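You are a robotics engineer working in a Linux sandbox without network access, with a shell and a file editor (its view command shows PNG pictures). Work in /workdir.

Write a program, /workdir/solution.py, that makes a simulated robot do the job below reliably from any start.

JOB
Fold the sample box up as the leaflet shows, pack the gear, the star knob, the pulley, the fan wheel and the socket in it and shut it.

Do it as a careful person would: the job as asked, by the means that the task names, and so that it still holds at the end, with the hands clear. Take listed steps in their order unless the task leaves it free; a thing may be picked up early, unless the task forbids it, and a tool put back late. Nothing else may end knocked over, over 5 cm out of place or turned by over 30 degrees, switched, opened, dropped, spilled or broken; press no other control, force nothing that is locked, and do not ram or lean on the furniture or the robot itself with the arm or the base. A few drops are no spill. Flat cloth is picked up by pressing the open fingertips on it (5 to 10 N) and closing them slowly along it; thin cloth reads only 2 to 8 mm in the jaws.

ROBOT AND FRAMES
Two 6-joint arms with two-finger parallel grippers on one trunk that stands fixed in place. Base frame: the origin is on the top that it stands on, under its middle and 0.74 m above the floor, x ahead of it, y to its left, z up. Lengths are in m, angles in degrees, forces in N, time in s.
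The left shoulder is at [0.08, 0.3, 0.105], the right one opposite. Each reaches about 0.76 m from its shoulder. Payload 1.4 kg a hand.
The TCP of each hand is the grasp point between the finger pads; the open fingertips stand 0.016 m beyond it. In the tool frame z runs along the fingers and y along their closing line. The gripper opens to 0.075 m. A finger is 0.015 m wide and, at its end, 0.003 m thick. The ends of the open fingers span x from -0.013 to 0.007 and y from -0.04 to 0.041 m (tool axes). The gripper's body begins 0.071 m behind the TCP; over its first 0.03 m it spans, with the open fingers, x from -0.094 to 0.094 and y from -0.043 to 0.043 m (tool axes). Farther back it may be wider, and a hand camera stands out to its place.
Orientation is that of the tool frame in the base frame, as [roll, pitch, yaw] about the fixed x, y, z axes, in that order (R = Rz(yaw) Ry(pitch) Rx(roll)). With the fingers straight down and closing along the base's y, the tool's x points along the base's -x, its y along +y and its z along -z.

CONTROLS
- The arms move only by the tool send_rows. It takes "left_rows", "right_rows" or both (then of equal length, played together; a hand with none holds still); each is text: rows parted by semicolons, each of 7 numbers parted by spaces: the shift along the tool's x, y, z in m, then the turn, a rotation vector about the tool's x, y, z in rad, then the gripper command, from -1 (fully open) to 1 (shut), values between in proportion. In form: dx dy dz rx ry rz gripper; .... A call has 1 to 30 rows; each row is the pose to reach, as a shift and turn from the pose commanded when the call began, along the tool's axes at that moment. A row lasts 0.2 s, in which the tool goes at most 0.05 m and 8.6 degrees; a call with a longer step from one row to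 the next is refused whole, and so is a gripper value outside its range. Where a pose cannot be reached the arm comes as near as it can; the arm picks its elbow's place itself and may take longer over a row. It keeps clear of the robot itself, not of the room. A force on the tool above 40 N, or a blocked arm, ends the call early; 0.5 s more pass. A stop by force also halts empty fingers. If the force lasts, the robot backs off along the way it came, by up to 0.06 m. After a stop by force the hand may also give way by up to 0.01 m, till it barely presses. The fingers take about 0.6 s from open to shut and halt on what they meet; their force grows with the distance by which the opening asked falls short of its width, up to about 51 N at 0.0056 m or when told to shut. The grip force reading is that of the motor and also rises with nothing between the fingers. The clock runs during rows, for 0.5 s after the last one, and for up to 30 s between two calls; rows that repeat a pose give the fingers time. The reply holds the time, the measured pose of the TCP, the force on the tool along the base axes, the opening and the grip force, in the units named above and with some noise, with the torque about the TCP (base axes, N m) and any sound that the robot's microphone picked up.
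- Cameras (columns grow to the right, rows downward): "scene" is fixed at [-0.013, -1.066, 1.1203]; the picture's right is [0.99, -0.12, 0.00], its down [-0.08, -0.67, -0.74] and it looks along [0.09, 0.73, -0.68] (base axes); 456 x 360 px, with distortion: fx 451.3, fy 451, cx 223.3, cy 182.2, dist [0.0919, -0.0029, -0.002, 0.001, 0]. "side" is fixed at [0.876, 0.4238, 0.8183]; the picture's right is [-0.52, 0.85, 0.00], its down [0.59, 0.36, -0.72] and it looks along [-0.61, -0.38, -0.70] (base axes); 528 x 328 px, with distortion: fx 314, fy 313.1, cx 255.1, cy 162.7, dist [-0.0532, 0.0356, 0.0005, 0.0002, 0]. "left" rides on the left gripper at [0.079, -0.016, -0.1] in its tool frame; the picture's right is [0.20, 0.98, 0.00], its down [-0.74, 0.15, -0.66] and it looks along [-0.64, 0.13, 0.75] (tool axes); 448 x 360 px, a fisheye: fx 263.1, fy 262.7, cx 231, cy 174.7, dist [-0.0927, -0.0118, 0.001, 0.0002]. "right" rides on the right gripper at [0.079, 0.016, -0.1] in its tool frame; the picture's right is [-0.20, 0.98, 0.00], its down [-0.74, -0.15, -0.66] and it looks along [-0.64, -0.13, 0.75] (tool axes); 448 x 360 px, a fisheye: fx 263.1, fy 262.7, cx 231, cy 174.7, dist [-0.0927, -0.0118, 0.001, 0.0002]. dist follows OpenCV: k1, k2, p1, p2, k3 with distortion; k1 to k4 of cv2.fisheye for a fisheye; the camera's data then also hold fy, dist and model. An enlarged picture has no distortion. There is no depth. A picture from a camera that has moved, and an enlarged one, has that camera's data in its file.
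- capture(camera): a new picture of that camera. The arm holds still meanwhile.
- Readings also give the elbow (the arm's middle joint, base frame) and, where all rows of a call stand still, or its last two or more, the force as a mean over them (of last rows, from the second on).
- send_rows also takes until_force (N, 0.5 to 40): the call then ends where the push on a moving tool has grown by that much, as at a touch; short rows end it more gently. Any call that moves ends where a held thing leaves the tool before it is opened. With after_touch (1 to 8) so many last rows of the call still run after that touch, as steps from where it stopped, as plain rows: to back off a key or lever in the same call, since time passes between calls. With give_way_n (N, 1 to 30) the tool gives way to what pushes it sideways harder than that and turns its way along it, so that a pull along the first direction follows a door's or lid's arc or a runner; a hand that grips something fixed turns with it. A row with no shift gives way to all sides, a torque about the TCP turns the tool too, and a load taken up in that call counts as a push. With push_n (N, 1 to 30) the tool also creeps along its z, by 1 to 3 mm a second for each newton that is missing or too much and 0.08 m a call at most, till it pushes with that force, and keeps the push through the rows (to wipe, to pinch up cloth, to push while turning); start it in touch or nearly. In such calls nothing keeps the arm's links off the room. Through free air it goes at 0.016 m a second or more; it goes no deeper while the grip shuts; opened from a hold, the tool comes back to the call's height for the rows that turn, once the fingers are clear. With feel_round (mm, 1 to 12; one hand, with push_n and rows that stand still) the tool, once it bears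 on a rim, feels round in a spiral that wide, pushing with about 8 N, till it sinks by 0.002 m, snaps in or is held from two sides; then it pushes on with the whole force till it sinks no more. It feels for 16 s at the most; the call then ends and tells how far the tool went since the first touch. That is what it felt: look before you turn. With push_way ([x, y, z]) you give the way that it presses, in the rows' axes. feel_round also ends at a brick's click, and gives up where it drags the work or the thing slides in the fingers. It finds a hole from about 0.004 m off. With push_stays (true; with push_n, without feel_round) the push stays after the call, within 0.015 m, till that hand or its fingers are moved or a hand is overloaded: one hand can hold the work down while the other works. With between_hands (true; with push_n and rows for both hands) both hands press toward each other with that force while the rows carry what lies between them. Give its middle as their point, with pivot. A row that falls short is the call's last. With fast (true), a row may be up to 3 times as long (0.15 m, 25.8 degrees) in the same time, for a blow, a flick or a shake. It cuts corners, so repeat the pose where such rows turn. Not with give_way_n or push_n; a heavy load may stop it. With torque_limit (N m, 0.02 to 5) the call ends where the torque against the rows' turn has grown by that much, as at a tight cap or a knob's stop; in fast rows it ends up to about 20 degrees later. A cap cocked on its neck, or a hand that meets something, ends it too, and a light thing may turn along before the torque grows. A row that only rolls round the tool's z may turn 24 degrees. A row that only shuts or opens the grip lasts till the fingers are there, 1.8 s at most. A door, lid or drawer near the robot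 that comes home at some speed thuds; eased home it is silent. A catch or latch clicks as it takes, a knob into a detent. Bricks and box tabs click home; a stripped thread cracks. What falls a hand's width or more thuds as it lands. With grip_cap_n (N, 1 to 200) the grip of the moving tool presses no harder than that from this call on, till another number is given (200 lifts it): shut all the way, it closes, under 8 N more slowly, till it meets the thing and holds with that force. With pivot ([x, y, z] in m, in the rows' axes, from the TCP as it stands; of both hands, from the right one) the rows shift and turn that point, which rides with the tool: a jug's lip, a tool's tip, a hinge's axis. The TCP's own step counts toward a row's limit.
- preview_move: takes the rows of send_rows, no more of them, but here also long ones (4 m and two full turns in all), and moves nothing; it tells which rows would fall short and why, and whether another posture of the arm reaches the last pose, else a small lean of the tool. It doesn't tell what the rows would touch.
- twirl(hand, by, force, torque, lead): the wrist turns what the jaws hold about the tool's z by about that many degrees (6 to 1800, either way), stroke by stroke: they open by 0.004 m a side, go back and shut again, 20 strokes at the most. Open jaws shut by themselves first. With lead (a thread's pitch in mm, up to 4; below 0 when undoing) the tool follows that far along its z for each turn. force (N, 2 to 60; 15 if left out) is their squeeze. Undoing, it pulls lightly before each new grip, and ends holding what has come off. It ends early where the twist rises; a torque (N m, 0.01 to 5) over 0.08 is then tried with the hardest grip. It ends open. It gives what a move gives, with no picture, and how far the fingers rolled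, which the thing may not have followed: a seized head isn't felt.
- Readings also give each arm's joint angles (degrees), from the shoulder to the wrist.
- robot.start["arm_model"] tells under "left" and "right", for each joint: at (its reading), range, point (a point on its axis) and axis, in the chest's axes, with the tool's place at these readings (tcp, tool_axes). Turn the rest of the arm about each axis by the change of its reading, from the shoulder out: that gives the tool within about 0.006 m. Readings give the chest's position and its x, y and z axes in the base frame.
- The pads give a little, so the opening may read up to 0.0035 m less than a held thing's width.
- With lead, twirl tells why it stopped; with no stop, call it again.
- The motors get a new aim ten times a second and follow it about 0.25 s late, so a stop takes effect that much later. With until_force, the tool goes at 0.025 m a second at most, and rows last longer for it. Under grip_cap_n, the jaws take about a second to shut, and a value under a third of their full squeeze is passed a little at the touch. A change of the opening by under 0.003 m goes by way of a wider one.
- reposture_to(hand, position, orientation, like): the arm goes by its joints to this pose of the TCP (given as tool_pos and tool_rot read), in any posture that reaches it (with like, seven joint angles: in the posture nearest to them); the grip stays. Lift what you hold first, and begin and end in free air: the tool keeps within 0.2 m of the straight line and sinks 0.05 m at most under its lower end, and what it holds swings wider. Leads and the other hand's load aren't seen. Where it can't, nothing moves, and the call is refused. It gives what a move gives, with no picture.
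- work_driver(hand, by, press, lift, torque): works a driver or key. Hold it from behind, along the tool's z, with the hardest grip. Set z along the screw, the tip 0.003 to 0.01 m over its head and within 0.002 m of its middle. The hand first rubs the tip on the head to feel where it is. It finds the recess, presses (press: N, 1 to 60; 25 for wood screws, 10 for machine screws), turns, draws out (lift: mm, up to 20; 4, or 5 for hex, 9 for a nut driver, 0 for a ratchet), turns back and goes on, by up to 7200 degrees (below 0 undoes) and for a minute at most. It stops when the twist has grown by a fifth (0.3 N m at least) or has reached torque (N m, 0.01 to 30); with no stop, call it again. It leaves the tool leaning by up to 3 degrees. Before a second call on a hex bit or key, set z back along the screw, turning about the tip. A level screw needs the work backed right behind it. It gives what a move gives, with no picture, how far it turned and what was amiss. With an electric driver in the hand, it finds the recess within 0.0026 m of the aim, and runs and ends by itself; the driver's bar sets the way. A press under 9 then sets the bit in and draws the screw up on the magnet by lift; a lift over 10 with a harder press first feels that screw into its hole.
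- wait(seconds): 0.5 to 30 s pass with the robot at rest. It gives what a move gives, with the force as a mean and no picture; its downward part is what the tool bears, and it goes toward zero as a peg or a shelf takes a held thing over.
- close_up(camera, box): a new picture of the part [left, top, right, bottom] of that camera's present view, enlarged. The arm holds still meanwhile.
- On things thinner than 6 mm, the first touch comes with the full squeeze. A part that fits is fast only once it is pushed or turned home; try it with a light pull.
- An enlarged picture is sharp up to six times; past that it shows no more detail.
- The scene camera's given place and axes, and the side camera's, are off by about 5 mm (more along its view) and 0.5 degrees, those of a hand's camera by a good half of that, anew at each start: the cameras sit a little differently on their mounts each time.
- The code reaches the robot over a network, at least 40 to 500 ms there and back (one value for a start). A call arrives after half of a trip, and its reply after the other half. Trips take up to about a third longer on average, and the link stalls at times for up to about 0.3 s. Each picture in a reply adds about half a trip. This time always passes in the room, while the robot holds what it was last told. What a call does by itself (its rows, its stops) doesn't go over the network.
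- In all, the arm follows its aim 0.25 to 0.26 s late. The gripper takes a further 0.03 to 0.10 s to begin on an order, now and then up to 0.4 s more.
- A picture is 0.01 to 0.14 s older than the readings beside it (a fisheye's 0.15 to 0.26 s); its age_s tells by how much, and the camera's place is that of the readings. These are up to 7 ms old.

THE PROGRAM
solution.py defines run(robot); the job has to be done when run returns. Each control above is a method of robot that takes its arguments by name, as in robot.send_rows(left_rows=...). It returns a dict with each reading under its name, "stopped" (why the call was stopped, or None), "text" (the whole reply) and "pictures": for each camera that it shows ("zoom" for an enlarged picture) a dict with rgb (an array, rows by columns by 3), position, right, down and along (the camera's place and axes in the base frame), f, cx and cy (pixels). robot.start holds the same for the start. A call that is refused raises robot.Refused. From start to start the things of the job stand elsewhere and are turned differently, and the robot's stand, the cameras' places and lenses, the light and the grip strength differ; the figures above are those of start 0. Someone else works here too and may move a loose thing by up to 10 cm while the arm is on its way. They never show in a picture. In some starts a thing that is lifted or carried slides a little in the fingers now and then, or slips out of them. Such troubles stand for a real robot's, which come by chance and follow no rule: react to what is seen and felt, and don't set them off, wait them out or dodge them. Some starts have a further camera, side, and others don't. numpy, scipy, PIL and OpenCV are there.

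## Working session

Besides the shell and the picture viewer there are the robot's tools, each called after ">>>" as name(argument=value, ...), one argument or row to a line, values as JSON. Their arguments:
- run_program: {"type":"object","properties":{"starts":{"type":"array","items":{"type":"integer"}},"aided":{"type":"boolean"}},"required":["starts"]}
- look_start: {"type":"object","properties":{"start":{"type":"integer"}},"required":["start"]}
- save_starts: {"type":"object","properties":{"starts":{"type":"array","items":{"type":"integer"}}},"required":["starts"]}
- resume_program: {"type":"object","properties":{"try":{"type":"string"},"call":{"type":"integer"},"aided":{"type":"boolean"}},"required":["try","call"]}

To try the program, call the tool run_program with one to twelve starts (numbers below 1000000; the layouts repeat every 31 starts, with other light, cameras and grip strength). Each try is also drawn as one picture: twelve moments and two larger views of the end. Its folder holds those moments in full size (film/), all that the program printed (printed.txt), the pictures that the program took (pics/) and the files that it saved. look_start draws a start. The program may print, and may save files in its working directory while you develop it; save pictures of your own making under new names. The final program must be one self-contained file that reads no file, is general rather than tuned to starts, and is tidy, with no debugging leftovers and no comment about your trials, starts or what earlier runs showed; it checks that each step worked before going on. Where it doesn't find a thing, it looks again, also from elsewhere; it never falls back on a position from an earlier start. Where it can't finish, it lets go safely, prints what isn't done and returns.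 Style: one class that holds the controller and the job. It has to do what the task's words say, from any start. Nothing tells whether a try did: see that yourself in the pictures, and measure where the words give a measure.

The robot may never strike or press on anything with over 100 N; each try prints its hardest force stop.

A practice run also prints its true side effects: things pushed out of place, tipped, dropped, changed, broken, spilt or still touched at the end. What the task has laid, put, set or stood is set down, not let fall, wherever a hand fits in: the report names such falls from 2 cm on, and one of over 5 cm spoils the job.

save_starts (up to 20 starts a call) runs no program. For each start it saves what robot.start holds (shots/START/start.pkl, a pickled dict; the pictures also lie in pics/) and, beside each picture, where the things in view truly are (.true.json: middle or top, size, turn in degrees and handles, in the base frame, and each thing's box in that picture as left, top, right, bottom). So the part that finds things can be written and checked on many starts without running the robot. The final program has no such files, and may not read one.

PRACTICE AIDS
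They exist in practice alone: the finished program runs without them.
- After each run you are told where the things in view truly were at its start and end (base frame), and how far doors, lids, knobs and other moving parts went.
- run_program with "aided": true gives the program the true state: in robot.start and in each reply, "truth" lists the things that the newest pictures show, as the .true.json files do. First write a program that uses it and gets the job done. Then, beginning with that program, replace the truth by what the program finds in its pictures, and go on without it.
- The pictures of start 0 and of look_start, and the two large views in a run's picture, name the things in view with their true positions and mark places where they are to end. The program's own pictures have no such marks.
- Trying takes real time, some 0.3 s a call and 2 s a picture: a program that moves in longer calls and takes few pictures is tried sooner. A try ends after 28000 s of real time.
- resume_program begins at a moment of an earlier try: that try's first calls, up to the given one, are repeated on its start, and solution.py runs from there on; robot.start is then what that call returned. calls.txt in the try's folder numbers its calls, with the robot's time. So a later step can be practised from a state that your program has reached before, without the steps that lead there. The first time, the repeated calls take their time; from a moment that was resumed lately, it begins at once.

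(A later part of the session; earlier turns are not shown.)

```bash
cd /workdir; cat src/c_ctl.py src/d_look.py
```

```text
# ---------------------------------------------------------------- the controller and the job

Way = namedtuple('Way', 'pose width force', defaults=(0.0, np.zeros(3)))
Option = namedtuple('Option', 'cost hand ways choice')
Rated = namedtuple('Rated', 'merit option balls')
Plan = namedtuple('Plan', 'merit work hold result')
Task = namedtuple('Task', 'what step done')

HOVER = 70.0
CARRY_GRIP = 22
WORK_MIDDLE = np.array([300.0, -10, 0])


def moved(way, d):
    return way._replace(pose=shifted(way.pose, d))


def astride(rear_tip, lean, width, force, side, slant, along):
    """A way with the jaws closing in the box's long section, given by the fingertip nearer to the lid."""
    fingers, slant = leaning(90, lean), slant * np.interp(abs(lean), [0, 40], [0.5, 1])
    middle = rear_tip - leaning(90, lean + 90) * width / 2 - fingers * 6 * abs(sin(slant)) + X * along
    return Way(tool(middle, fingers * cos(slant) + X * sin(slant), side * X), width, force)


class Trouble(Exception):
    """A step could not be done."""


class BoxPacker:
    def __init__(self, robot):
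        self.robot = robot
        self.reading = robot.start
        self.offsets = {hand: np.zeros(6) for hand in HANDS}
        self.commanded = {hand: self.read_pose(hand) for hand in HANDS}
        self.aim = {hand: Way(self.read_pose(hand), self.width(hand)) for hand in HANDS}
        self.holder = None
        self.box = None
        self.folds = dict.fromkeys(PANELS, 0.0)
        self.outward, self.edge = X, np.inf
        self.board = None
        self.parts = {}
        self.load = None
        self.locked = set()
        self.whim = 0.0
        self.dice = np.random.default_rng(0)
        self.lenses = robot.start['pictures']
        self.greys = {camera: grey_of(picture['rgb']) for camera, picture in self.lenses.items()}
        self.fixed = [camera for camera in self.lenses if camera not in HANDS]
        self.mounts = {camera: camera_pose(picture) for camera, picture in self.lenses.items()}
        self.mounts.update({hand: inv(self.read_pose(hand)) @ self.mounts[hand] for hand in HANDS})

    # ------------------------------------------------------------ readings

    def read_pose(self, hand):
        roll, pitch, yaw = np.radians(self.reading[f'{hand}_tool_rot'])
        R = spin(2, yaw) @ spin(1, pitch) @ spin(0, roll)
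        return pose(R, np.multiply(self.reading[f'{hand}_tool_pos'], 1000)) @ inv(TIP_TO_TCP)

    def joints(self, hand):
        """The true joint angles: the readings with the calibrated offsets."""
        return inverse(hand, self.read_pose(hand)) + self.offsets[hand]

    def tip(self, hand):
        """Where the fingertips truly are, in the box frame."""
        return inv(self.box) @ forward(hand, self.joints(hand))

    def width(self, hand):
        return self.reading[f'{hand}_width'] * 1000

    def call(self, control, **arguments):
        reply = getattr(self.robot, control)(**arguments)
        if 'left_tool_pos' in reply:
            self.reading = reply
        return reply

    # ------------------------------------------------------------ moving

    def send(self, hand, rows, **options):
        """Plays rows of (joint angles, width)."""
        for first in range(0, len(rows), 30):
            origin, text = inv(self.commanded[hand] @ TIP_TO_TCP), []
            for q, width in rows[first:first + 30]:
                goal = forward(hand, q - self.offsets[hand])
                step = origin @ goal @ TIP_TO_TCP
                numbers = [*step[:3, 3] / 1000, *to_rotvec(step[:3, :3]), np.clip(1 - 2 * width / OPEN, -1, 1)]
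                text.append(' '.join(f'{n:.6f}' for n in numbers))
            reply = self.call('send_rows', **{f'{hand}_rows': ';'.join(text)}, **options)
            self.commanded[hand] = goal
            if reply['stopped'] or any(key.startswith(f'{hand} hand out of reach') for key in reply):
                self.commanded[hand] = self.read_pose(hand)
                self.aim[hand] = Way(forward(hand, self.joints(hand)), width)
                if 'until_force' in options:
                    return
                raise Trouble(f'the {hand} arm was stopped: {reply["stopped"] or "out of reach"}')

    def follow(self, hand, ways, speed=20, turn=6.5, dwell=1, **options):
        """Takes the fingertips straight from way to way (box frame), aiming past by what the joints give."""
        rows, last = [], self.aim[hand]
        for way in ways:
            way = Way(self.box @ way.pose, way.width, self.box[:3, :3] @ way.force)
            length, angle = apart(last.pose @ TIP_TO_TCP, way.pose @ TIP_TO_TCP)
            count = int(max(length / speed, angle / turn, np.linalg.norm(way.force - last.force) / 3)) + 1
            for t in np.arange(1, count + 1) / count:
                q = inverse(hand, blend(last.pose, way.pose, t))
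                q = q + give(hand, q, last.force + t * (way.force - last.force))
                if joint_room(q - self.offsets[hand]) < -0.02:
                    raise Trouble(f'the {hand} arm cannot reach')
                rows.append((q, last.width + t * (way.width - last.width)))
            last = way
        self.aim[hand] = last
        self.send(hand, rows + rows[-1:] * dwell, **options)

    def aimed(self, hand):
        """The way that a hand was last sent to, in the box frame."""
        aim = self.aim[hand]
        return Way(inv(self.box) @ aim.pose, aim.width, aim.force @ self.box[:3, :3])

    def trim(self, hand, most=4.0):
        """Pushes harder or less hard, by a few newtons at most, till the fingertips are where they were sent."""
        way = self.aimed(hand)
        push, q = unit(way.force), self.joints(hand)
        gives = (inv(self.box) @ forward(hand, q + give(hand, q, self.box[:3, :3] @ push)) - self.tip(hand))[:3, 3] @ push
        extra = 0.0
        for _ in range(3):
            lag = (way.pose - self.tip(hand))[:3, 3] @ push
            if abs(lag) < 1.2 or abs(extra) >= most:
                break
            extra = np.clip(extra + lag / gives, -most, most)
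            self.follow(hand, [way._replace(force=way.force + extra * push)])
        return 1 + extra / np.linalg.norm(way.force)

    def grip(self, hand, width, force=200, dwell=3):
        self.aim[hand] = self.aim[hand]._replace(width=width)
        self.follow(hand, [self.aimed(hand)], dwell=dwell, grip_cap_n=force)

    def obstacles(self, without=(), folds=None, move=np.eye(4)):
        """Points on the card that stands off the table, on the parts and on the robot's post, in the base frame."""
        poses = panel_poses({**self.folds, **(folds or {})})
        points = np.vstack([apply(self.box @ move @ poses[name], DOTS[name]) for name in PANELS if name not in without])
        tops = [part.place + 18 * heading(a) + PART_HEIGHT * Z for name, part in self.parts.items()
                if name not in without and name != self.load for a in range(0, 360, 45)]
        return np.vstack([points[points[:, 2] > 6], *tops, POST])

    def comfort(self, hand, q, width, points):
        """For each posture in q (n, 6): 1 if it has room all round, below 0 if it is impossible. Also its balls."""
        balls = ball_centres(hand, q)
        low = balls[..., 2] - RADII
        post = np.hypot(balls[..., 0], balls[..., 1]) - RADII - np.where(low < 120, 55, 30)
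        table = np.maximum(low, balls @ self.outward - RADII - self.edge)[:, BALLS[:, 0] > 0]
        score = np.min([(joint_room(q - self.offsets[hand]) - 0.03) / 0.15, post.min(1) / 25, table.min(1) / 15,
                        (own_gap(balls) - 28) / 25], 0)
        open_ones = np.flatnonzero(score > 0)
        for some in np.array_split(open_ones, len(open_ones) // 100 + 1) if len(open_ones) else ():
            fingers = hand_gap(forward(hand, q[some]), np.broadcast_to(width, len(q))[some], points) - CARD / 2
            arm = (cdist(balls[some].reshape(-1, 3), points).min(1).reshape(len(some), -1) - RADII).min(1)
            score[some] = np.min([score[some], fingers / 8, arm / 15], 0)
        return np.minimum(score, 1), balls

    def route(self, hand, goal, width):
        """Joint angles along a free way to the goal angles, straight or over one more posture, or None."""
        start, points = inverse(hand, self.aim[hand].pose), self.obstacles()
        width = max(width, self.width(hand))
        others = ball_centres(OTHER[hand], self.joints(OTHER[hand]))
        detours = sorted(product((0, -20, 20), (0, -12, -25, -40), (0, -15, 15), (0, -25), (0,), (0,)), key=np.linalg.norm)
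        best, best_score = None, 0
        for detour in detours:
            via = (start + goal) / 2 + np.radians(detour)
            q = np.vstack([np.linspace(start, via, 9), np.linspace(via, goal, 9)[1:]])
            score, balls = self.comfort(hand, q, width, points)
            if self.load:
                score = np.minimum(score, (cdist(forward(hand, q)[:, :3, 3] + 12 * Z, points).min(1) - 24) / 12)
            score = np.minimum(score, (ball_gap(balls, others) - 6) / 25)
            ends = np.clip(np.interp(range(17), [0, 4, 12, 16], [score[0], 1, 1, score[-1]]), 0.01, 1)
            score = ((score + 0.01 - np.minimum(score[[0, -1]].min(), 0)) / ends).min()
            if score > best_score:
                best, best_score = (start, via, goal), score
            if score > 0.7:
                break
        return best

    def travel(self, hand, goal, width):
        """Swings the arm by its joints to a fingertip pose (base frame), clear of everything known."""
        q = inverse(hand, goal)
        stops = self.route(hand, q, width)
        if stops is None:
            raise Trouble(f'no free way for the {hand} arm')
        rows = []
        for a, b in zip(stops, stops[1:]):
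            path = forward(hand, np.linspace(a, b, 13)) @ TIP_TO_TCP
            steps = np.array([apart(A, B) for A, B in zip(path, path[1:])])
            rows += [(q, width) for q in np.linspace(a, b, int(12 * (steps / (44, 7.8)).max()) + 2)[1:]]
        self.aim[hand] = Way(goal, width)
        self.send(hand, rows + rows[-1:], grip_cap_n=CARRY_GRIP if self.load else 200)

    def parking(self, hand):
        return tool((330, 370 * SIGN[hand], 140), leaning(15 * SIGN[hand], 20), -X)

    def park(self, hand):
        if hand == self.holder:
            self.let_go()
        if apart(self.aim[hand].pose, self.parking(hand))[0] > 5:
            self.travel(hand, self.parking(hand), 0)

    # ------------------------------------------------------------ choosing hands and postures

    def rate(self, options, scenes):
        """The possible options, best first. scenes gives the obstacles for each way; the last one serves for the rest."""
        rated = []
        for hand in HANDS:
            own = [option for option in options if option.hand == hand]
            if not own:
                continue
            q = inverse(hand, self.box @ np.array([[way.pose for way in option.ways] for option in own]))
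            score = np.where(joint_room(q).min(1) > 0, 1.0, -1.0)
            for k in range(q.shape[1]):
                left = np.flatnonzero(score > 0)
                widths = [own[i].ways[k].width for i in left]
                score[left] = np.minimum(score[left], self.comfort(hand, q[left, k], widths, scenes[min(k, len(scenes) - 1)])[0])
            merit = score - [option.cost for option in own] + self.whim * self.dice.uniform(-1, 1, len(own))
            rated += [Rated(merit[i], own[i], ball_centres(hand, q[i])) for i in np.flatnonzero(score > 0)]
        return sorted(rated, key=lambda r: -r.merit)

    def paired(self, work, partners, result):
        """The plan with the best pair of a rated way to work and a rated posture of the other arm."""
        best, best_merit = None, -np.inf
        for worker in work[:60]:
            free = [p for p in partners if p.option.hand != worker.option.hand][:150]
            if not free or worker.merit + free[0].merit <= best_merit:
                continue
            gaps = ball_gap(np.array([p.balls for p in free]), worker.balls).min(1)
            for partner, gap in zip(free, gaps):
                merit = worker.merit + partner.merit - max(0, 35 - gap) / 20
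                if gap > 10 and merit > best_merit:
                    best, best_merit = Plan(min(worker.merit, partner.merit + 0.2), worker.option, partner.option, result), merit
        if best is None:
            raise Trouble('no posture was found for the arms')
        return best

    def clear_away(self, hand, option):
        """Parks a hand if it is near where the other one is going to be."""
        balls = ball_centres(option.hand, inverse(option.hand, self.box @ np.array([way.pose for way in option.ways])))
        if ball_gap(balls, ball_centres(hand, self.joints(hand))).min() < 45:
            self.park(hand)

    def approach(self, hand, way):
        """Travels to a way (box frame); the other arm makes room unless it holds the box."""
        goal = self.box @ way.pose
        if self.holder != OTHER[hand] and self.route(hand, inverse(hand, goal), way.width) is None:
            self.park(OTHER[hand])
        self.travel(hand, goal, way.width)

    def alone(self, options, scenes, result):
        """The plan with the best of the options for one hand."""
        rated = self.rate(options, scenes)
        if not rated:
            raise Trouble('no posture was found for the arm')
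        return Plan(rated[0].merit, rated[0].option, None, result)

    def with_holder(self, options, scenes, result, spots, stages, leans=(15, 30), towards=(180, 135, 225, 90, 270)):
        """Like alone, but the other hand presses on one of the spots, clear of the folds in stages."""
        holds = []
        for (rank, spot), hand in product(enumerate(spots), HANDS):
            home = bearing(apply(inv(self.box), FOOT[hand])[:2] - spot)
            slants = [(0, 0)] + list(product(towards, leans))
            for (toward, lean), roll in product(slants, (0, 50, -50, 95, -95)):
                down = tool((*spot, CARD), leaning(home + toward, lean), heading(home + roll))
                ways = [Way(shifted(down, HOVER * Z)), Way(down, 0, -18 * Z)]
                holds.append(Option(rank / 30 + lean / 150 + abs(roll) / 2000, hand, ways, (toward, lean, roll)))
        if self.holder and np.hypot(*(self.tip(self.holder)[:2, 3] - spots).T).min() < 25:
            holds.append(Option(-0.3, self.holder, [self.aimed(self.holder)] * 2, 'stay'))
        points = np.vstack([self.obstacles(folds=folds) for folds in [{}] + stages])
        return self.paired(self.rate(options, scenes), self.rate(holds, [self.obstacles(), points]), result)

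    def take_up(self, plan):
        """Sets the holding hand down and brings the working hand to its first way, checking that the box has stayed."""
        work, hold, planned = plan.work, plan.hold, self.box

        def arrive(option):
            self.approach(option.hand, option.ways[0])
            self.look()
            if np.abs(apply(inv(planned) @ self.box, PANELS['floor'].outline) - PANELS['floor'].outline).max() > 14:
                raise Trouble('the box has been moved')

        if hold is None:
            self.let_go()
            self.clear_away(OTHER[work.hand], work)
        elif hold.choice != 'stay':
            self.let_go()
            self.clear_away(work.hand, hold)
            arrive(hold)
            down = hold.ways[1]
            self.holder = hold.hand
            self.follow(hold.hand, [Way(shifted(down.pose, height * Z)) for height in (6, 5, 0)] + [down])
        arrive(work)

    def let_go(self):
        """Lifts the hand that holds the box down."""
        if self.holder:
            hand, self.holder = self.holder, None
            down = self.aimed(hand).pose
            self.follow(hand, [Way(down), Way(shifted(down, HOVER * Z))], dwell=0)

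    def back_off(self):
        """Takes both hands out of the work, from wherever they are."""
        for hand in sorted(HANDS, key=lambda hand: hand == self.holder):
            if hand == self.holder:
                self.let_go()
                continue
            here, width = self.tip(hand), min(OPEN, self.width(hand) + 10) * (self.width(hand) > 1)
            if here[2, 3] > 60 and hand_gap((self.box @ here)[None], width, self.obstacles())[0] > 10:
                continue
            for back in (35, 15, 0):
                out = here @ pose(p=-back * Z)
                up = shifted(out, max(10, HOVER - out[2, 3]) * Z)
                if joint_room(inverse(hand, self.box @ np.array([out, up])) - self.offsets[hand]).min() > 0:
                    self.aim[hand] = self.aim[hand]._replace(width=width)
                    self.follow(hand, [Way(T, width) for T in (here, here, out, up)], speed=12)
                    break
        self.load = None

    # ------------------------------------------------------------ looking

    def camera(self, name):
        return self.eye(name, inverse(name, self.read_pose(name)) if name in HANDS else None, self.offsets, self.mounts)

    def view_of(self, camera, picture):
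        balls = [FIXED_BALLS]
        for hand in HANDS:
            q = self.joints(hand)
            balls.append(np.c_[ball_centres(hand, q), RADII + 3]
                         if hand != camera else np.c_[ball_centres(hand, q), RADII][BALLS[:, 0] < 3])
            for side in (1, -1):
                finger = (FINGER_BALLS[:, :3] + self.width(hand) / 2 * Y) * (1, side, 1)
                balls.append(np.c_[apply(forward(hand, q), finger), FINGER_BALLS[:, 3]])
        return make_view(picture, self.camera(camera), self.greys[camera], np.vstack(balls))

    def shoot(self, camera, points=None):
        """A new view. That of a fixed camera is enlarged around the points, if there are any."""
        if camera in HANDS or points is None:
            return self.view_of(camera, self.call('capture', camera=camera)['pictures'][camera])
        lens = self.lenses[camera]
        size = np.array(lens['rgb'].shape[1::-1])
        uv = pixels(View(lens, self.mounts[camera], *[None] * 4), points)
        half = size / 2 * np.clip(((np.ptp(uv, axis=0) + 14) / size).max(), 1 / 6, 1)
        middle = np.clip((uv.min(0) + uv.max(0)) / 2, half, size - half)
        frame = [int(round(n)) for n in (*middle - half, *middle + half)]
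        return self.view_of(camera, self.call('close_up', camera=camera, box=frame)['pictures']['zoom'])

    def corners(self):
        return np.vstack([apply(T, p.outline) for T, p in zip(placed(self.box, self.folds), PANELS.values())])

    def box_views(self, zoom=True):
        """Views of the box from the fixed cameras and from the hands that face it."""
        corners = self.corners()
        facing = [hand for hand in HANDS if (unit(apply(inv(self.camera(hand)), corners))[:, 2] > 0.75).mean() > 0.12]
        return [self.shoot(camera, corners if zoom else None) for camera in self.fixed + facing]

    def slack(self):
        """How far each fold may differ from what is believed."""
        slack = {name: 0.1 if abs(angle) < 3 or name in self.locked else 3 for name, angle in self.folds.items()}
        if self.folds['floor'] > 3:
            slack['back wall'] = 0.1
        return slack

    def best_fit(self, views, guesses):
        fits = [fit_box(views, guess, self.folds, self.slack(), (16, 10, 6, 4, 3)) for guess in guesses]
        return max(fits, key=lambda fit: fit[2])

    def survey(self):
        """Finds the flat blank and calibrates on it, then finds the table's edge, the board and the parts."""
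        views = [self.view_of(camera, self.lenses[camera]) for camera in self.fixed]
        for _ in range(3):
            self.box = likely_poses(views, self.folds, (270, 0), 280, np.arange(0, 360, 4))[0]
            shots = self.photograph_blank()
            views = [view for _, _, view in shots]
            self.box = likely_poses(views, self.folds, (270, 0), 280, np.arange(0, 360, 4))[0]
            if self.calibrate(shots):
                break
            views = [self.shoot(camera) for camera in self.fixed]
        else:
            raise Trouble('the flat box was not found')
        views = [view._replace(pose=self.eye(camera, q, self.offsets, self.mounts)) for camera, q, view in shots]
        self.outward, self.edge = find_table_edge(views, self.box)
        self.board = find_board(views)
        if self.board is None:
            raise Trouble('the board with the parts was not found')
        middle = np.r_[self.board.mean(0), BOARD_HEIGHT]
        views = [self.look_at(middle)] + [self.shoot(camera, np.c_[self.board, np.zeros(4)]) for camera in self.fixed]
        self.board = find_board(views)
        self.parts = {name: find_part(views, name, middle, 150, 2)[0] for name in SPOTS}

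    def viewpoint(self, hand, target, lean, slant, roll, distance):
        """The hand's pose that shows a point past the fingers."""
        out = unit((target - FOOT[hand]) * (1, 1, 0))
        R = tool((0, 0, 0), out * lean + cross(Z, out) * slant * SIGN[hand] - Z, -out)[:3, :3] @ spin(2, np.radians(roll * SIGN[hand]))
        return pose(R, target - R @ (np.array([79, 0, -116]) + unit((-0.36, 0, 0.93)) * distance))

    def look_at(self, target, distance=320):
        """A view of a point of the base frame from the hand that gets there best."""
        options = [Option(lean / 3 + abs(roll) / 300 + np.linalg.norm(target - FOOT[hand]) / 1000, hand,
                          [Way(inv(self.box) @ self.viewpoint(hand, target, lean, 0, roll, distance), OPEN)], None)
                   for hand, lean, roll in product(HANDS, (0, 0.25, 0.5, 0.8), (0, 45, -45, 90, -90))]
        option = self.alone(options, [self.obstacles()], {}).work
        self.let_go()
        self.clear_away(OTHER[option.hand], option)
        self.approach(option.hand, option.ways[0])
        return self.shoot(option.hand)

    def photograph_blank(self):
        """Shots (camera, its arm's joint readings, view) of the flat blank from many postures."""
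        shots, target = [], apply(self.box, (0, -10, 0))
        for hand in HANDS:
            self.park(OTHER[hand])
            for posture in ((0.1, -0.5, -80, 260), (0, 0, -30, 230), (0.5, 0, 10, 240), (0.1, 0.5, 50, 260), (0, 0, 95, 240)):
                goal = self.viewpoint(hand, target, *posture)
                q = inverse(hand, goal)
                if self.comfort(hand, q[None], OPEN, self.obstacles())[0] > 0 and self.route(hand, q, OPEN):
                    self.travel(hand, goal, OPEN)
                    shots.append((hand, inverse(hand, self.read_pose(hand)), self.shoot(hand)))
        self.park(HANDS[-1])
        around = np.vstack([self.corners() + 40 * heading(a) for a in (0, 90, 180, 270)])
        return shots + [(camera, None, self.shoot(camera, points)) for camera in self.fixed for points in (around, None)]

    @staticmethod
    def eye(camera, q, offsets, mounts):
        return mounts[camera] if q is None else forward(camera, q + offsets[camera]) @ mounts[camera]

    def calibrate(self, shots):
        """Fits the joints' offsets, the cameras' mounts and the blank's pose to the shots, if they agree."""
        sightings = []
        for camera, q, view in shots:
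            guesses = likely_poses([view], self.folds, self.box[:3, 3], 64, bearing(self.box[:, 0]) + np.arange(-9, 10, 3))
            blank, information, count = max((fit_camera(view, guess) for guess in guesses[:2] + [self.box]), key=lambda fit: fit[2])
            if count > 25:
                spread = 4 * inv(information + np.diag(np.repeat([1e-3, 10], 3))) + np.diag(np.repeat([0.4, 0.002], 3) ** 2)
                sightings.append((camera, q, inv(view.pose) @ blank, np.linalg.cholesky(inv(spread)).T))
        cameras = list(self.mounts)
        errors = [0.01] * 3 + [0.035] * 3
        doubt = np.concatenate([errors, errors, [20, 20, 3]]
                               + [np.repeat([2, 0.005] if camera in HANDS else [5, 0.009], 3) for camera in cameras])

        def unpack(x):
            mounts = {camera: self.mounts[camera] @ nudge(v) for camera, v in zip(cameras, x[15:].reshape(-1, 6))}
            return dict(zip(HANDS, x[:12].reshape(2, 6))), self.box @ flat_pose(*x[12:15]), mounts

        def misses(scaled):
            offsets, box, mounts = unpack(scaled * doubt)
            rows = [scaled]
            for camera, q, blank, weights in sightings:
                miss = inv(self.eye(camera, q, offsets, mounts) @ blank) @ box
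                rows.append(weights @ np.r_[miss[:3, 3], to_rotvec(miss[:3, :3])])
            return np.concatenate(rows)

        fit = least_squares(misses, np.zeros(len(doubt)))
        fit = least_squares(misses, fit.x, loss='cauchy', f_scale=2.5)
        misfits = np.linalg.norm(fit.fun[len(doubt):].reshape(-1, 6), axis=1)
        agreeing = [sighting[0] for sighting, misfit in zip(sightings, misfits) if misfit < 7]
        self.note(f'calibration {len(shots)} {misfits} prior {np.linalg.norm(fit.x):.1f}')
        if min(agreeing.count(hand) for hand in HANDS) < 3 or len(agreeing) < len(sightings) - 2 or np.abs(fit.x).max() > 5:
            return False
        self.offsets, self.box, self.mounts = unpack(fit.x * doubt)
        for hand in HANDS:
            self.aim[hand] = self.aim[hand]._replace(pose=forward(hand, inverse(hand, self.commanded[hand]) + self.offsets[hand]))
        return True

    def understand(self, views, unsure):
        """Fits the box to the views, trying all angles for the folds that are unsure. Tells how well it fits."""
        box, folds, share = fit_box(views, self.box, self.folds, {**self.slack(), **dict.fromkeys(unsure, 0.1)})
        for name in unsure:
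            def with_angle(angle):
                return {**folds, name: angle, **({'back wall': angle} if name == 'floor' else {})}
            movers = [other for other, swings in zip(NAMES, SWINGS[:, NAMES.index(name)]) if swings]
            folds = with_angle(max(range(0, 112, 4), key=lambda angle: evidence(views, box, with_angle(angle), movers)))
        self.folds = {**self.folds, **{name: folds[name] for name in unsure + ('back wall',)}}
        self.box, self.folds, share = fit_box(views, box, self.folds, self.slack(), (4, 3, 3))
        return share

    def look(self, *unsure):
        """Updates the box's pose and folds from new pictures. If it is not where it was, it is searched for."""
        before = self.box, self.folds
        for attempt in range(3):
            if self.understand(self.box_views(), unsure) > 0.5:
                return
            self.box, self.folds = before
            if attempt:
                for hand in HANDS:
                    self.park(hand)
            views = self.box_views(zoom=False)
            yaws = bearing(self.box[:, 0]) + np.arange(-60, 61, 4)
            self.box = self.best_fit(views, likely_poses(views, self.folds, self.box[:3, 3], 140, yaws))[0]
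        raise Trouble('the box is not seen as it should be')
```

```bash
cd /workdir; cat src/e_fold.py
```

```text
    # ------------------------------------------------------------ folding
    # A step first yields its plan, without moving. Resumed with the hands in place, it does the work.

    def prise(self, name):
        """Lifts a flat panel's edge: one finger presses the card down, the other one nips the edge and rolls up."""
        p = PANELS[name]
        across = cross(p.out, Z)

        def jaws(roll, width, side, along, press=0, shut=False):
            anchor = p.hinge + across * along + p.out * (reach_of(name) - 70) + Z * CARD / 2
            middle = anchor + (p.out * cos(roll) + Z * sin(roll)) * width / 2
            return Way(tool(middle, p.out * sin(roll) - Z * cos(roll), side * across), 0 if shut else width, -press * Z)

        def raised(way, height):
            return way._replace(pose=shifted(way.pose, height * Z))

        options = [Option((28 - top) / 20 + abs(along) / 200, hand,
                          [raised(jaws(0, OPEN, side, along), HOVER), jaws(-3, OPEN, side, along), jaws(top, OPEN, side, along)],
                          (side, along, top))
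                   for hand, side, along, top in product(HANDS, (1, -1), (0, 25, -25), (28, 22))]
        plan = self.alone(options, [self.obstacles(family(name))], {name: 23.0})
        yield plan
        hand, (side, along, top) = plan.work.hand, plan.work.choice
        self.follow(hand, [raised(jaws(-3.5, OPEN, side, along), 8)])
        for roll, press, shrink in [(13, 20, 3)] + [(top, 28, 9)] * 3:
            self.follow(hand, [raised(jaws(-3.5, OPEN, side, along), 3)], dwell=0)
            self.follow(hand, [raised(jaws(-3.5, OPEN, side, along), 1), raised(jaws(-3.5, OPEN, side, along, 20), 1)], speed=5, dwell=0)
            self.aim[hand] = self.aim[hand]._replace(width=0)
            self.follow(hand, [raised(jaws(-3.3, 70, side, along, 20, True), 0.6)], dwell=4, grip_cap_n=11 if roll == top else 13)
            width = self.width(hand)
            self.follow(hand, [jaws(roll / 2, width - shrink / 3, side, along, press, True),
                               jaws(roll, width - shrink, side, along, press, True)], turn=4, dwell=0)
            self.note(f'nip {width:.1f} {self.width(hand):.1f} {self.reading[hand + "_grasp_force"]}')
            held, slack = self.reading[f'{hand}_grasp_force'] > 3, min(self.width(hand) + 7, OPEN)
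            self.aim[hand] = self.aim[hand]._replace(width=slack)
            self.follow(hand, [jaws(roll, slack, side, along, press), raised(jaws(roll, slack, side, along), 3)]
                        + [raised(jaws(roll, OPEN, side, along), 4)] * 2, dwell=0)
            if roll == top and held:
                break
        self.follow(hand, [raised(jaws(top / 2, OPEN, side, along), 30), plan.work.ways[0]], grip_cap_n=200)

    def push_over(self, name, top, seconds):
        """Folds a lifted panel past upright with one fingertip, so that it stays up when let go."""
        p = PANELS[name]
        across, far, start = cross(p.out, Z), reach_of(name), self.folds[name]
        overlap = np.clip(far * sin(start) - 4, 4, 10)

        def finger(angle, side, lean, slant, along, gap=0, load=1):
            def ray(a):
                return p.out * cos(a) + Z * sin(a)
            contact = max(angle, 99 - lean)
            spot = p.hinge + far * ray(angle) + CARD / 2 * ray(angle - 90) - overlap * ray(contact) + (2 + gap) * ray(contact - 90)
            force = crease_moment(name, max(angle, 90)) / (far - overlap) * ray(max(angle, 90) + 90)
            fingers = -ray(90 - lean) * cos(slant) + across * sin(slant)
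            return Way(tool(spot + across * along, fingers, side * across), 0, load * force)

        def above(way):
            return Way(shifted(way.pose, (HOVER - way.pose[2, 3]) * Z))

        options = []
        for grasp in product((1, -1), (12, 24, 2), (0, 18, -18), (0, 22, -22)):
            first = finger(start, *grasp, 10)
            cost = abs(grasp[1] - 12) / 100 + abs(grasp[2]) / 120 + abs(grasp[3]) / 300
            options += [Option(cost, hand, [above(first), first, finger(80, *grasp), finger(top, *grasp)], grasp) for hand in HANDS]
        middle = np.array([0, 195 if p.parent == 'lid' else 0, 0])
        spots = [(middle - p.out * back + across * along)[:2] for back, along in ((40, 0), (40, 30), (40, -30), (20, 35), (20, -35))]
        rest = sprung_back(top)
        plan = self.with_holder(options, [self.obstacles(family(name))], {name: rest}, spots, [{name: 90}, {name: top}])
        yield plan
        hand, grasp = plan.work.hand, plan.work.choice
        self.follow(hand, [finger(start, *grasp, 10, 0)], dwell=0)
        self.follow(hand, [finger(start, *grasp, 0, 0)] + [finger(a, *grasp) for a in np.linspace(start, 95, 9)])
        load = self.trim(hand)
        if top > 95:
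            self.follow(hand, [finger(a, *grasp, 0, load) for a in np.linspace(95, top, 9)[1:]])
            self.trim(hand)
        self.note('over', hand)
        self.call('wait', seconds=seconds)
        self.follow(hand, [finger(a, *grasp, 3, 0) for a in np.linspace(top, rest - 20, 6)] + [above(finger(rest - 20, *grasp, 8))])

    def stand_up(self, name, top, seconds):
        return self.prise(name) if self.folds[name] < LIFTED else self.push_over(name, top, seconds)

    def fold_ear(self, name, top=148, seconds=3):
        """Swings an ear inward, far past square, with the edge of the shut fingers."""
        p = PANELS[name]
        swing = np.sign(p.hinge[0] * p.hinge[1])
        start, poses = max(0, self.folds[name] - 6), {}

        def finger(angle, turn, share, lead, slant, gap=0, load=1):
            if angle not in poses:
                side = self.folds[p.parent] - 7 * sin(min(angle, 90))
                poses[angle] = panel_poses({**self.folds, p.parent: side, name: angle})[name]
            inward = poses[angle][:3, 2]
            lean = np.interp(angle, [45, 115], [lead, 0])
            T = tool((0, 0, 0), -np.sign(p.hinge[0]) * X * sin(lean) + Y * sin(slant) - Z, heading(turn + swing * share * angle))
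            thickness = (apply(T, FINGER_CORNERS) @ inward).max()
            spot = apply(poses[angle], p.hinge * (0.89, 1, 1) + 38 * p.out - (CARD / 2 + thickness + gap) * Z)
            return Way(shifted(T, spot), 0, load * inward * crease_moment(name, angle) / 38)

        def above(way):
            return Way(shifted(way.pose, (HOVER + 8 - way.pose[2, 3]) * Z))

        options = []
        for grasp in product(range(0, 360, 30), (0, 0.5, 1), (28, 18), (0, 15, -15)):
            ways = [finger(start, *grasp, 12)] + [finger(max(a, start), *grasp) for a in (30, 60, 100, top)]
            blunt = sum(max(0, -way.pose[:3, 0] @ unit(way.force)) * weight for way, weight in zip(ways, (3, 3, 2, 1, 1)))
            cost = blunt / 12 + (28 - grasp[2]) / 40 + abs(grasp[3]) / 100
            options += [Option(cost, hand, [above(ways[0])] + ways, grasp) for hand in HANDS]
        spots = [(-np.sign(p.hinge[0]) * x, y) for x, y in ((45, 35), (45, 55), (20, 50), (50, 20))]
        plan = self.with_holder(options, [self.obstacles([name])], {name: sprung_back(top)}, spots, [{name: 100}])
        yield plan
        hand, grasp = plan.work.hand, plan.work.choice
        poses.clear()
        self.follow(hand, [finger(start, *grasp, 12, 0)] + [finger(a, *grasp) for a in np.linspace(start, top, 16)])
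        self.note('over', hand)
        self.call('wait', seconds=seconds)
        self.follow(hand, [finger(a, *grasp, 3, 0) for a in np.linspace(top, 72, 6)] + [above(finger(72, *grasp, 5))])

    def slide(self, goal):
        """Takes the box by a wall that stands, lowers the tray if it is tilted and slides it to a pose on the table."""
        walls = [name for name in ('left side', 'right side', 'front wall') if self.folds[name] > 65]
        move, tilt, level = inv(self.box) @ goal, self.folds['floor'], {'floor': 0.0}

        def floor(angle):
            return panel_poses({**self.folds, 'floor': angle})['floor']

        options = []
        for name, along, side, slant, hand in product(walls, (0, 30, -30), (1, -1), (0, 15, -15, 30, -30), HANDS):
            p = PANELS[name]
            across = cross(p.out, Z)
            middle = p.hinge + across * along + 22 * Z + p.out * (33 * cos(self.folds[name]) - 3.3 * (name == 'front wall'))
            grasp = tool(middle, across * sin(slant) - Z * cos(slant), side * across)
            over = grasp @ pose(p=-55 * Z)
            ways = [Way(T, 36) for T in (floor(tilt) @ over, floor(tilt) @ grasp, grasp, move @ grasp, move @ over)]
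            options.append(Option(abs(along) / 300 + abs(slant) / 100, hand, ways, (name, along, side, slant)))
        tray = family('left side') + family('right side') + family('front wall')
        scenes = [self.obstacles(tray + ['floor'])] * 2 + [self.obstacles(tray, level), self.obstacles(tray, level, move)]
        plan = self.alone(options, scenes, {})
        yield plan
        hand, grasp, tilt = plan.work.hand, plan.work.ways[2].pose, self.folds['floor']
        self.follow(hand, [plan.work.ways[0], Way(floor(tilt) @ grasp, 36)])
        self.grip(hand, 0, 25)
        self.note('pinch', hand)
        if self.width(hand) < 0.7:
            raise Trouble('the wall was missed')
        lowering = [Way(floor(angle) @ grasp) for angle in np.arange(tilt, 0, -6)]
        there = inv(self.box) @ goal @ grasp
        self.follow(hand, lowering + [Way(shifted(grasp, 3 * Z)), Way(shifted(there, 3 * Z)), Way(there)], speed=14, turn=4)
        self.parts, self.box, self.folds['floor'] = self.parts_with_box_at(goal), goal, 0.0
        self.grip(hand, 36, dwell=1)
        self.follow(hand, [Way(grasp @ pose(p=-55 * Z), 36)])

    def front_folds(self, wall, hook):
        return {**self.folds, 'front wall': wall, 'wall top': min(0.87 * hook, 90), 'inner wall': hook - min(0.87 * hook, 90)}

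    def fold_front(self, top=118):
        """Creases the overhanging inner wall between the jaws, pushes the front wall up and rolls the inner wall home."""
        def bending(lean, hook, *grasp, spare=0):
            inner = np.array([0, -114, 3.5 + spare])
            width = max(9, (inner - PANELS['wall top'].hinge - 48.8 * ray(hook)) @ leaning(90, lean + 90) + 1.5 + spare)
            return astride(inner, lean, width, (spare == 0) * (2.5 * sin(hook) * Y - 4 * Z), *grasp)

        def lifting(wall, *grasp, gap=0):
            contact = max(wall, 45)
            inner = PANELS['front wall'].hinge + 45.2 * ray(wall) - 9 * ray(contact) + (4 + gap) * ray(contact - 90)
            return astride(inner, 45, 0, 5.5 * (gap == 0) * ray(contact + 90), *grasp)

        def rolling(wall, hook, lean, width, load, *grasp, gap=0):
            T = panel_poses(self.front_folds(wall, hook))['inner wall']
            inner = apply(T, (0, -158, -gap - 2.5 * max(0, cos(wall + hook + lean - 90))))
            return astride(inner, lean, width, -load * Z, *grasp)

        def route(*grasp):
            fork = bending(50, 0, *grasp, spare=7)
            before = fork._replace(pose=shifted(fork.pose, -62 * Y))
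            bend = [bending(*stage, *grasp) for stage in ((50, 0), (35, 30), (15, 60), (0, 84), (-15, 104), (90 - top, top))]
            loose = bending(20, 58, *grasp, spare=4)
            away = loose._replace(pose=shifted(loose.pose, 70 * ray(60)))
            near = lifting(0, *grasp, gap=10)
            back = [bending(0, 84, *grasp, spare=2), loose, away, away] + [
                Way(shifted(near.pose, (0, y, z))) for y, z in ((-55, 72), (-55, 25), (-18, 0), (0, 0))]
            lift = [lifting(wall, *grasp) for wall in np.linspace(0, 97, 8)]
            over = [lifting(48, *grasp, gap=6), rolling(52, 56, 35, 0, 0, *grasp, gap=8)]
            roll = [rolling(*stage, *grasp) for stage in ((66, 68, 25, 0, 0), (78, 82, 10, 0, 1), (83, 90, 0, 54, 2), (86, 106, 0, 52, 3),
                                                          (89, 122, 0, 38, 5), (90, 140, 0, 30, 3))]
            roll += [astride(np.array([0, -50, z]), 0, 29, 0 * Z, *grasp) for z in (14, 6)]
            return [before._replace(pose=shifted(before.pose, 50 * Z)), before, fork], bend, back, lift, over, roll

        options = []
        for grasp in product((1, -1), (0, 15, 30, 40, -15, -30, -40), (0, 20, -20)):
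            start, bend, back, lift, over, roll = route(*grasp)
            ways = start + bend[2::3] + back[4::3] + lift[-1:] + roll[1::3]
            options += [Option(abs(grasp[1]) / 150 + abs(grasp[2]) / 200, hand, ways, grasp) for hand in HANDS]
        scene = self.obstacles(family('front wall') + ['left front ear', 'right front ear'])
        plan = self.with_holder(options, [scene], dict.fromkeys(TRAY, 90.0), [(0, 50), (35, 50), (-35, 50)], [], leans=(15, 30, 42))
        yield plan
        hand, grasp = plan.work.hand, plan.work.choice
        start, bend, back, lift, over, roll = route(*grasp)
        self.follow(hand, start[1:], grip_cap_n=25)
        self.follow(hand, bend, speed=8)
        self.note('bend', hand)
        self.follow(hand, back)
        self.follow(hand, lift, speed=8)
        self.trim(hand)
        self.note('lift', hand)
        self.follow(hand, over, speed=12)
        for part in (roll[:4], roll[4:6], roll[6:]):
            self.follow(hand, part, speed=6)
            self.note('roll', hand)
        home = Way(shifted(roll[-1].pose, -6 * Y))
        self.follow(hand, [home], dwell=5, grip_cap_n=50)
        self.note('shut', hand)
        self.grip(hand, 30)
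        press = astride(np.array([0, -72, 48]), 0, 0, -22 * Z, *grasp)
        hover = Way(shifted(press.pose, 16 * Z))
        self.follow(hand, [hover._replace(width=30), hover, hover])
        self.follow(hand, [Way(press.pose), press], speed=4, dwell=3)
        self.note('press', hand)
        self.follow(hand, [Way(press.pose), Way(shifted(press.pose, 35 * Z))])
        self.locked = set(TRAY)

    def fold_back(self, top=92):
        """Holds the back wall down and swings the overhanging tray up against it. The tray stays tilted."""
        def tilted(angle):
            return {'floor': angle, 'back wall': angle}

        def finger(angle, lean, side, slant, along, gap=0):
            contact = max(angle, 90 - lean)
            spot = PANELS['floor'].hinge + 154.5 * ray(angle) - 16 * ray(contact) + (4 + gap) * ray(contact - 90) + along * X
            push = 2.0 * (gap == 0) * ray(contact + 90)
            return Way(tool(spot, leaning(90, lean) * cos(slant) + X * sin(slant), side * X), 0, push)

        options = []
        for grasp in product((62, 52), (1, -1), (0, 15, 30, 42, -15, -30, -42), (0, 25, -25)):
            first = finger(0, *grasp, 10)
            ways = [Way(shifted(first.pose, 45 * Z - 45 * Y)), first] + [finger(a, *grasp) for a in (30, 60, top)]
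            cost = (62 - grasp[0]) / 50 + abs(grasp[2]) / 150 + abs(grasp[3]) / 200
            options += [Option(cost, hand, ways, grasp) for hand in HANDS]
        tray = [name for name in PANELS if name not in family('back wall')]
        plan = self.with_holder(options, [self.obstacles(tray)], tilted(40.0), [(0, 110)], [tilted(70), tilted(top)],
                                leans=(20, 32, 44), towards=(180, 160, 200, 140, 220, 120, 240))
        yield plan
        hand, grasp = plan.work.hand, plan.work.choice
        self.follow(hand, [Way(shifted(plan.work.ways[1].pose, -30 * Y)), Way(plan.work.ways[1].pose)])
        for angles in ((0, 10, 20, 30), (40, 50, 60), (70, 80, top)):
            self.follow(hand, [finger(a, *grasp) for a in angles], speed=14)
            self.note('lift', hand)
        self.call('wait', seconds=4)
        last = finger(35, *grasp, 10)
        self.follow(hand, [finger(a, *grasp, 1) for a in np.linspace(top, 42, 6)] + [last, Way(last.pose @ pose(p=-45 * Z))], speed=14)

    def shut_lid(self):
        """One hand holds the front wall down while the other one pushes the lid over; then the first one tucks the flap in."""
        back, lid, flap = (self.folds[name] for name in ('back wall', 'lid', 'lid flap'))

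        def folds(back, lid, flap=flap):
            return {'back wall': back, 'lid': lid, 'lid flap': flap}

        def on(name, y, gap, *angles):
            T = panel_poses({**self.folds, **folds(*angles)})[name]
            return apply(T, (0, y, -gap)), T[:3, 2]

        def pushing(back, lid, y, width, load, *grasp, gap=0):
            spot, inward = on('lid', y, 2.5 + gap, back, lid)
            return astride(spot + leaning(90, 30) * width, -60, width, load * inward, *grasp)

        def clasping(lid, push, *grasp):
            wall = np.array([0, 78.3, 33])
            span = wall - on('lid', 158, 0.5, 90, lid)[0]
            return astride(wall, np.degrees(np.arctan2(span[2], span[1])), np.linalg.norm(span), -push * Y - 4.5 * sin(lid) * Z, *grasp)

        def tucking(lid, flap, load, *grasp, gap=0):
            spot, inward = on('lid flap', 283, 1.5 + gap, 90, lid, flap)
            return astride(spot, 45, 0, load * (inward - 0.3 * Z), *grasp)

        rising = [(a, lid + 6 * (a - back) / (80 - back)) for a in np.linspace(back, 80, 5)]
        stages = [(back, lid)] * 2 + [rising[2], rising[-1], (88, lid + 6), (90, 40), (90, 68)]

        def rear_route(*grasp):
            first = pushing(back, lid, 240, 0, 0, *grasp, gap=15)
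            rise = [pushing(*stage, 240, 0, k / 4, *grasp) for k, stage in enumerate(rising)]
            over = [pushing(84, lid + 6, 200, 0, 1.5, *grasp), pushing(88, lid + 8, 162, 45, 2.4, *grasp), clasping(40, 5, *grasp)]
            return [Way(first.pose @ pose(p=-40 * Z)), first], rise, over, [clasping(a, 5, *grasp) for a in (54, 68)]

        def front_route(*grasp):
            hold = astride(np.array([0, -72.5, 49.5]), 45, 0, -16 * Z, *grasp)
            first = tucking(68, flap, 0, *grasp, gap=12)
            around = [Way(shifted(hold.pose, d)) for d in (4 * Z, 6 * Z - 45 * Y, 55 * Z - 45 * Y)] + [first]
            tuck = [tucking(*stage, *grasp) for stage in ((68, flap, 0), (69, 85, 3), (69, 108, 6), (71, 124, 8), (76, 122, 8), (81, 116, 7))]
            return [Way(shifted(hold.pose, 30 * Z)), hold], around, tuck, astride(np.array([0, -52, 47]), 25, 0, -4 * Z, *grasp)

        rears, fronts = [], []
        for hand, grasp in product(HANDS, product((1, -1), (0, 15, 30, 42, -15, -30, -42), (0, 25, -25))):
            cost = abs(grasp[1]) / 150 + abs(grasp[2]) / 200
            start, rise, over, clasp = rear_route(*grasp)
            rears.append(Option(cost, hand, start + rise[2::2] + over[1:] + clasp[1:], grasp))
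            start, around, tuck, press = front_route(*grasp)
            fronts.append(Option(cost, hand, start + around[2:] + [tuck[-1], press], grasp))
        touched = ['lid', 'back wall', 'lid flap', 'front wall', 'wall top', 'inner wall', 'left front ear', 'right front ear']
        plan = self.paired(self.rate(rears, [self.obstacles(touched, folds(*stage)) for stage in stages]),
                           self.rate(fronts, [self.obstacles(touched)]), folds(88.0, 92.0, 88.0))
        yield plan
        rear, front = plan.work, plan.hold
        (_, hold), around, tuck, press = front_route(*front.choice)
        start, rise, over, clasp = rear_route(*rear.choice)
        self.follow(rear.hand, start[1:] + rise, speed=14)
        self.note('rise', rear.hand)
        for way in over + clasp:
            self.follow(rear.hand, [way], speed=10)
            self.note('over', rear.hand)
        self.follow(rear.hand, [clasping(68, 0, *rear.choice)])
        self.note('relax', rear.hand)
        self.holder = None
        self.folds.update(folds(90, 68))
        self.follow(front.hand, [Way(hold.pose)] + around, speed=14)
        self.look()
        for way in tuck:
            self.follow(front.hand, [way], speed=8)
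            self.note('tuck', front.hand)
        self.follow(rear.hand, [clasping(86, 4, *rear.choice)])
        self.note('clasp', rear.hand)
        self.follow(front.hand, [Way(shifted(tuck[-1].pose, -15 * Y)), Way(shifted(press.pose, 45 * Z - 30 * Y)), Way(shifted(press.pose, 35 * Z))])
        self.note('free', front.hand)
        self.follow(front.hand, [press], speed=5, dwell=3, until_force=14)
        self.note('press', front.hand)
        self.follow(rear.hand, [Way(self.aimed(rear.hand).pose @ pose(p=-60 * Z), 42)])
        self.follow(front.hand, [Way(shifted(press.pose, 50 * Z))], speed=8)
```

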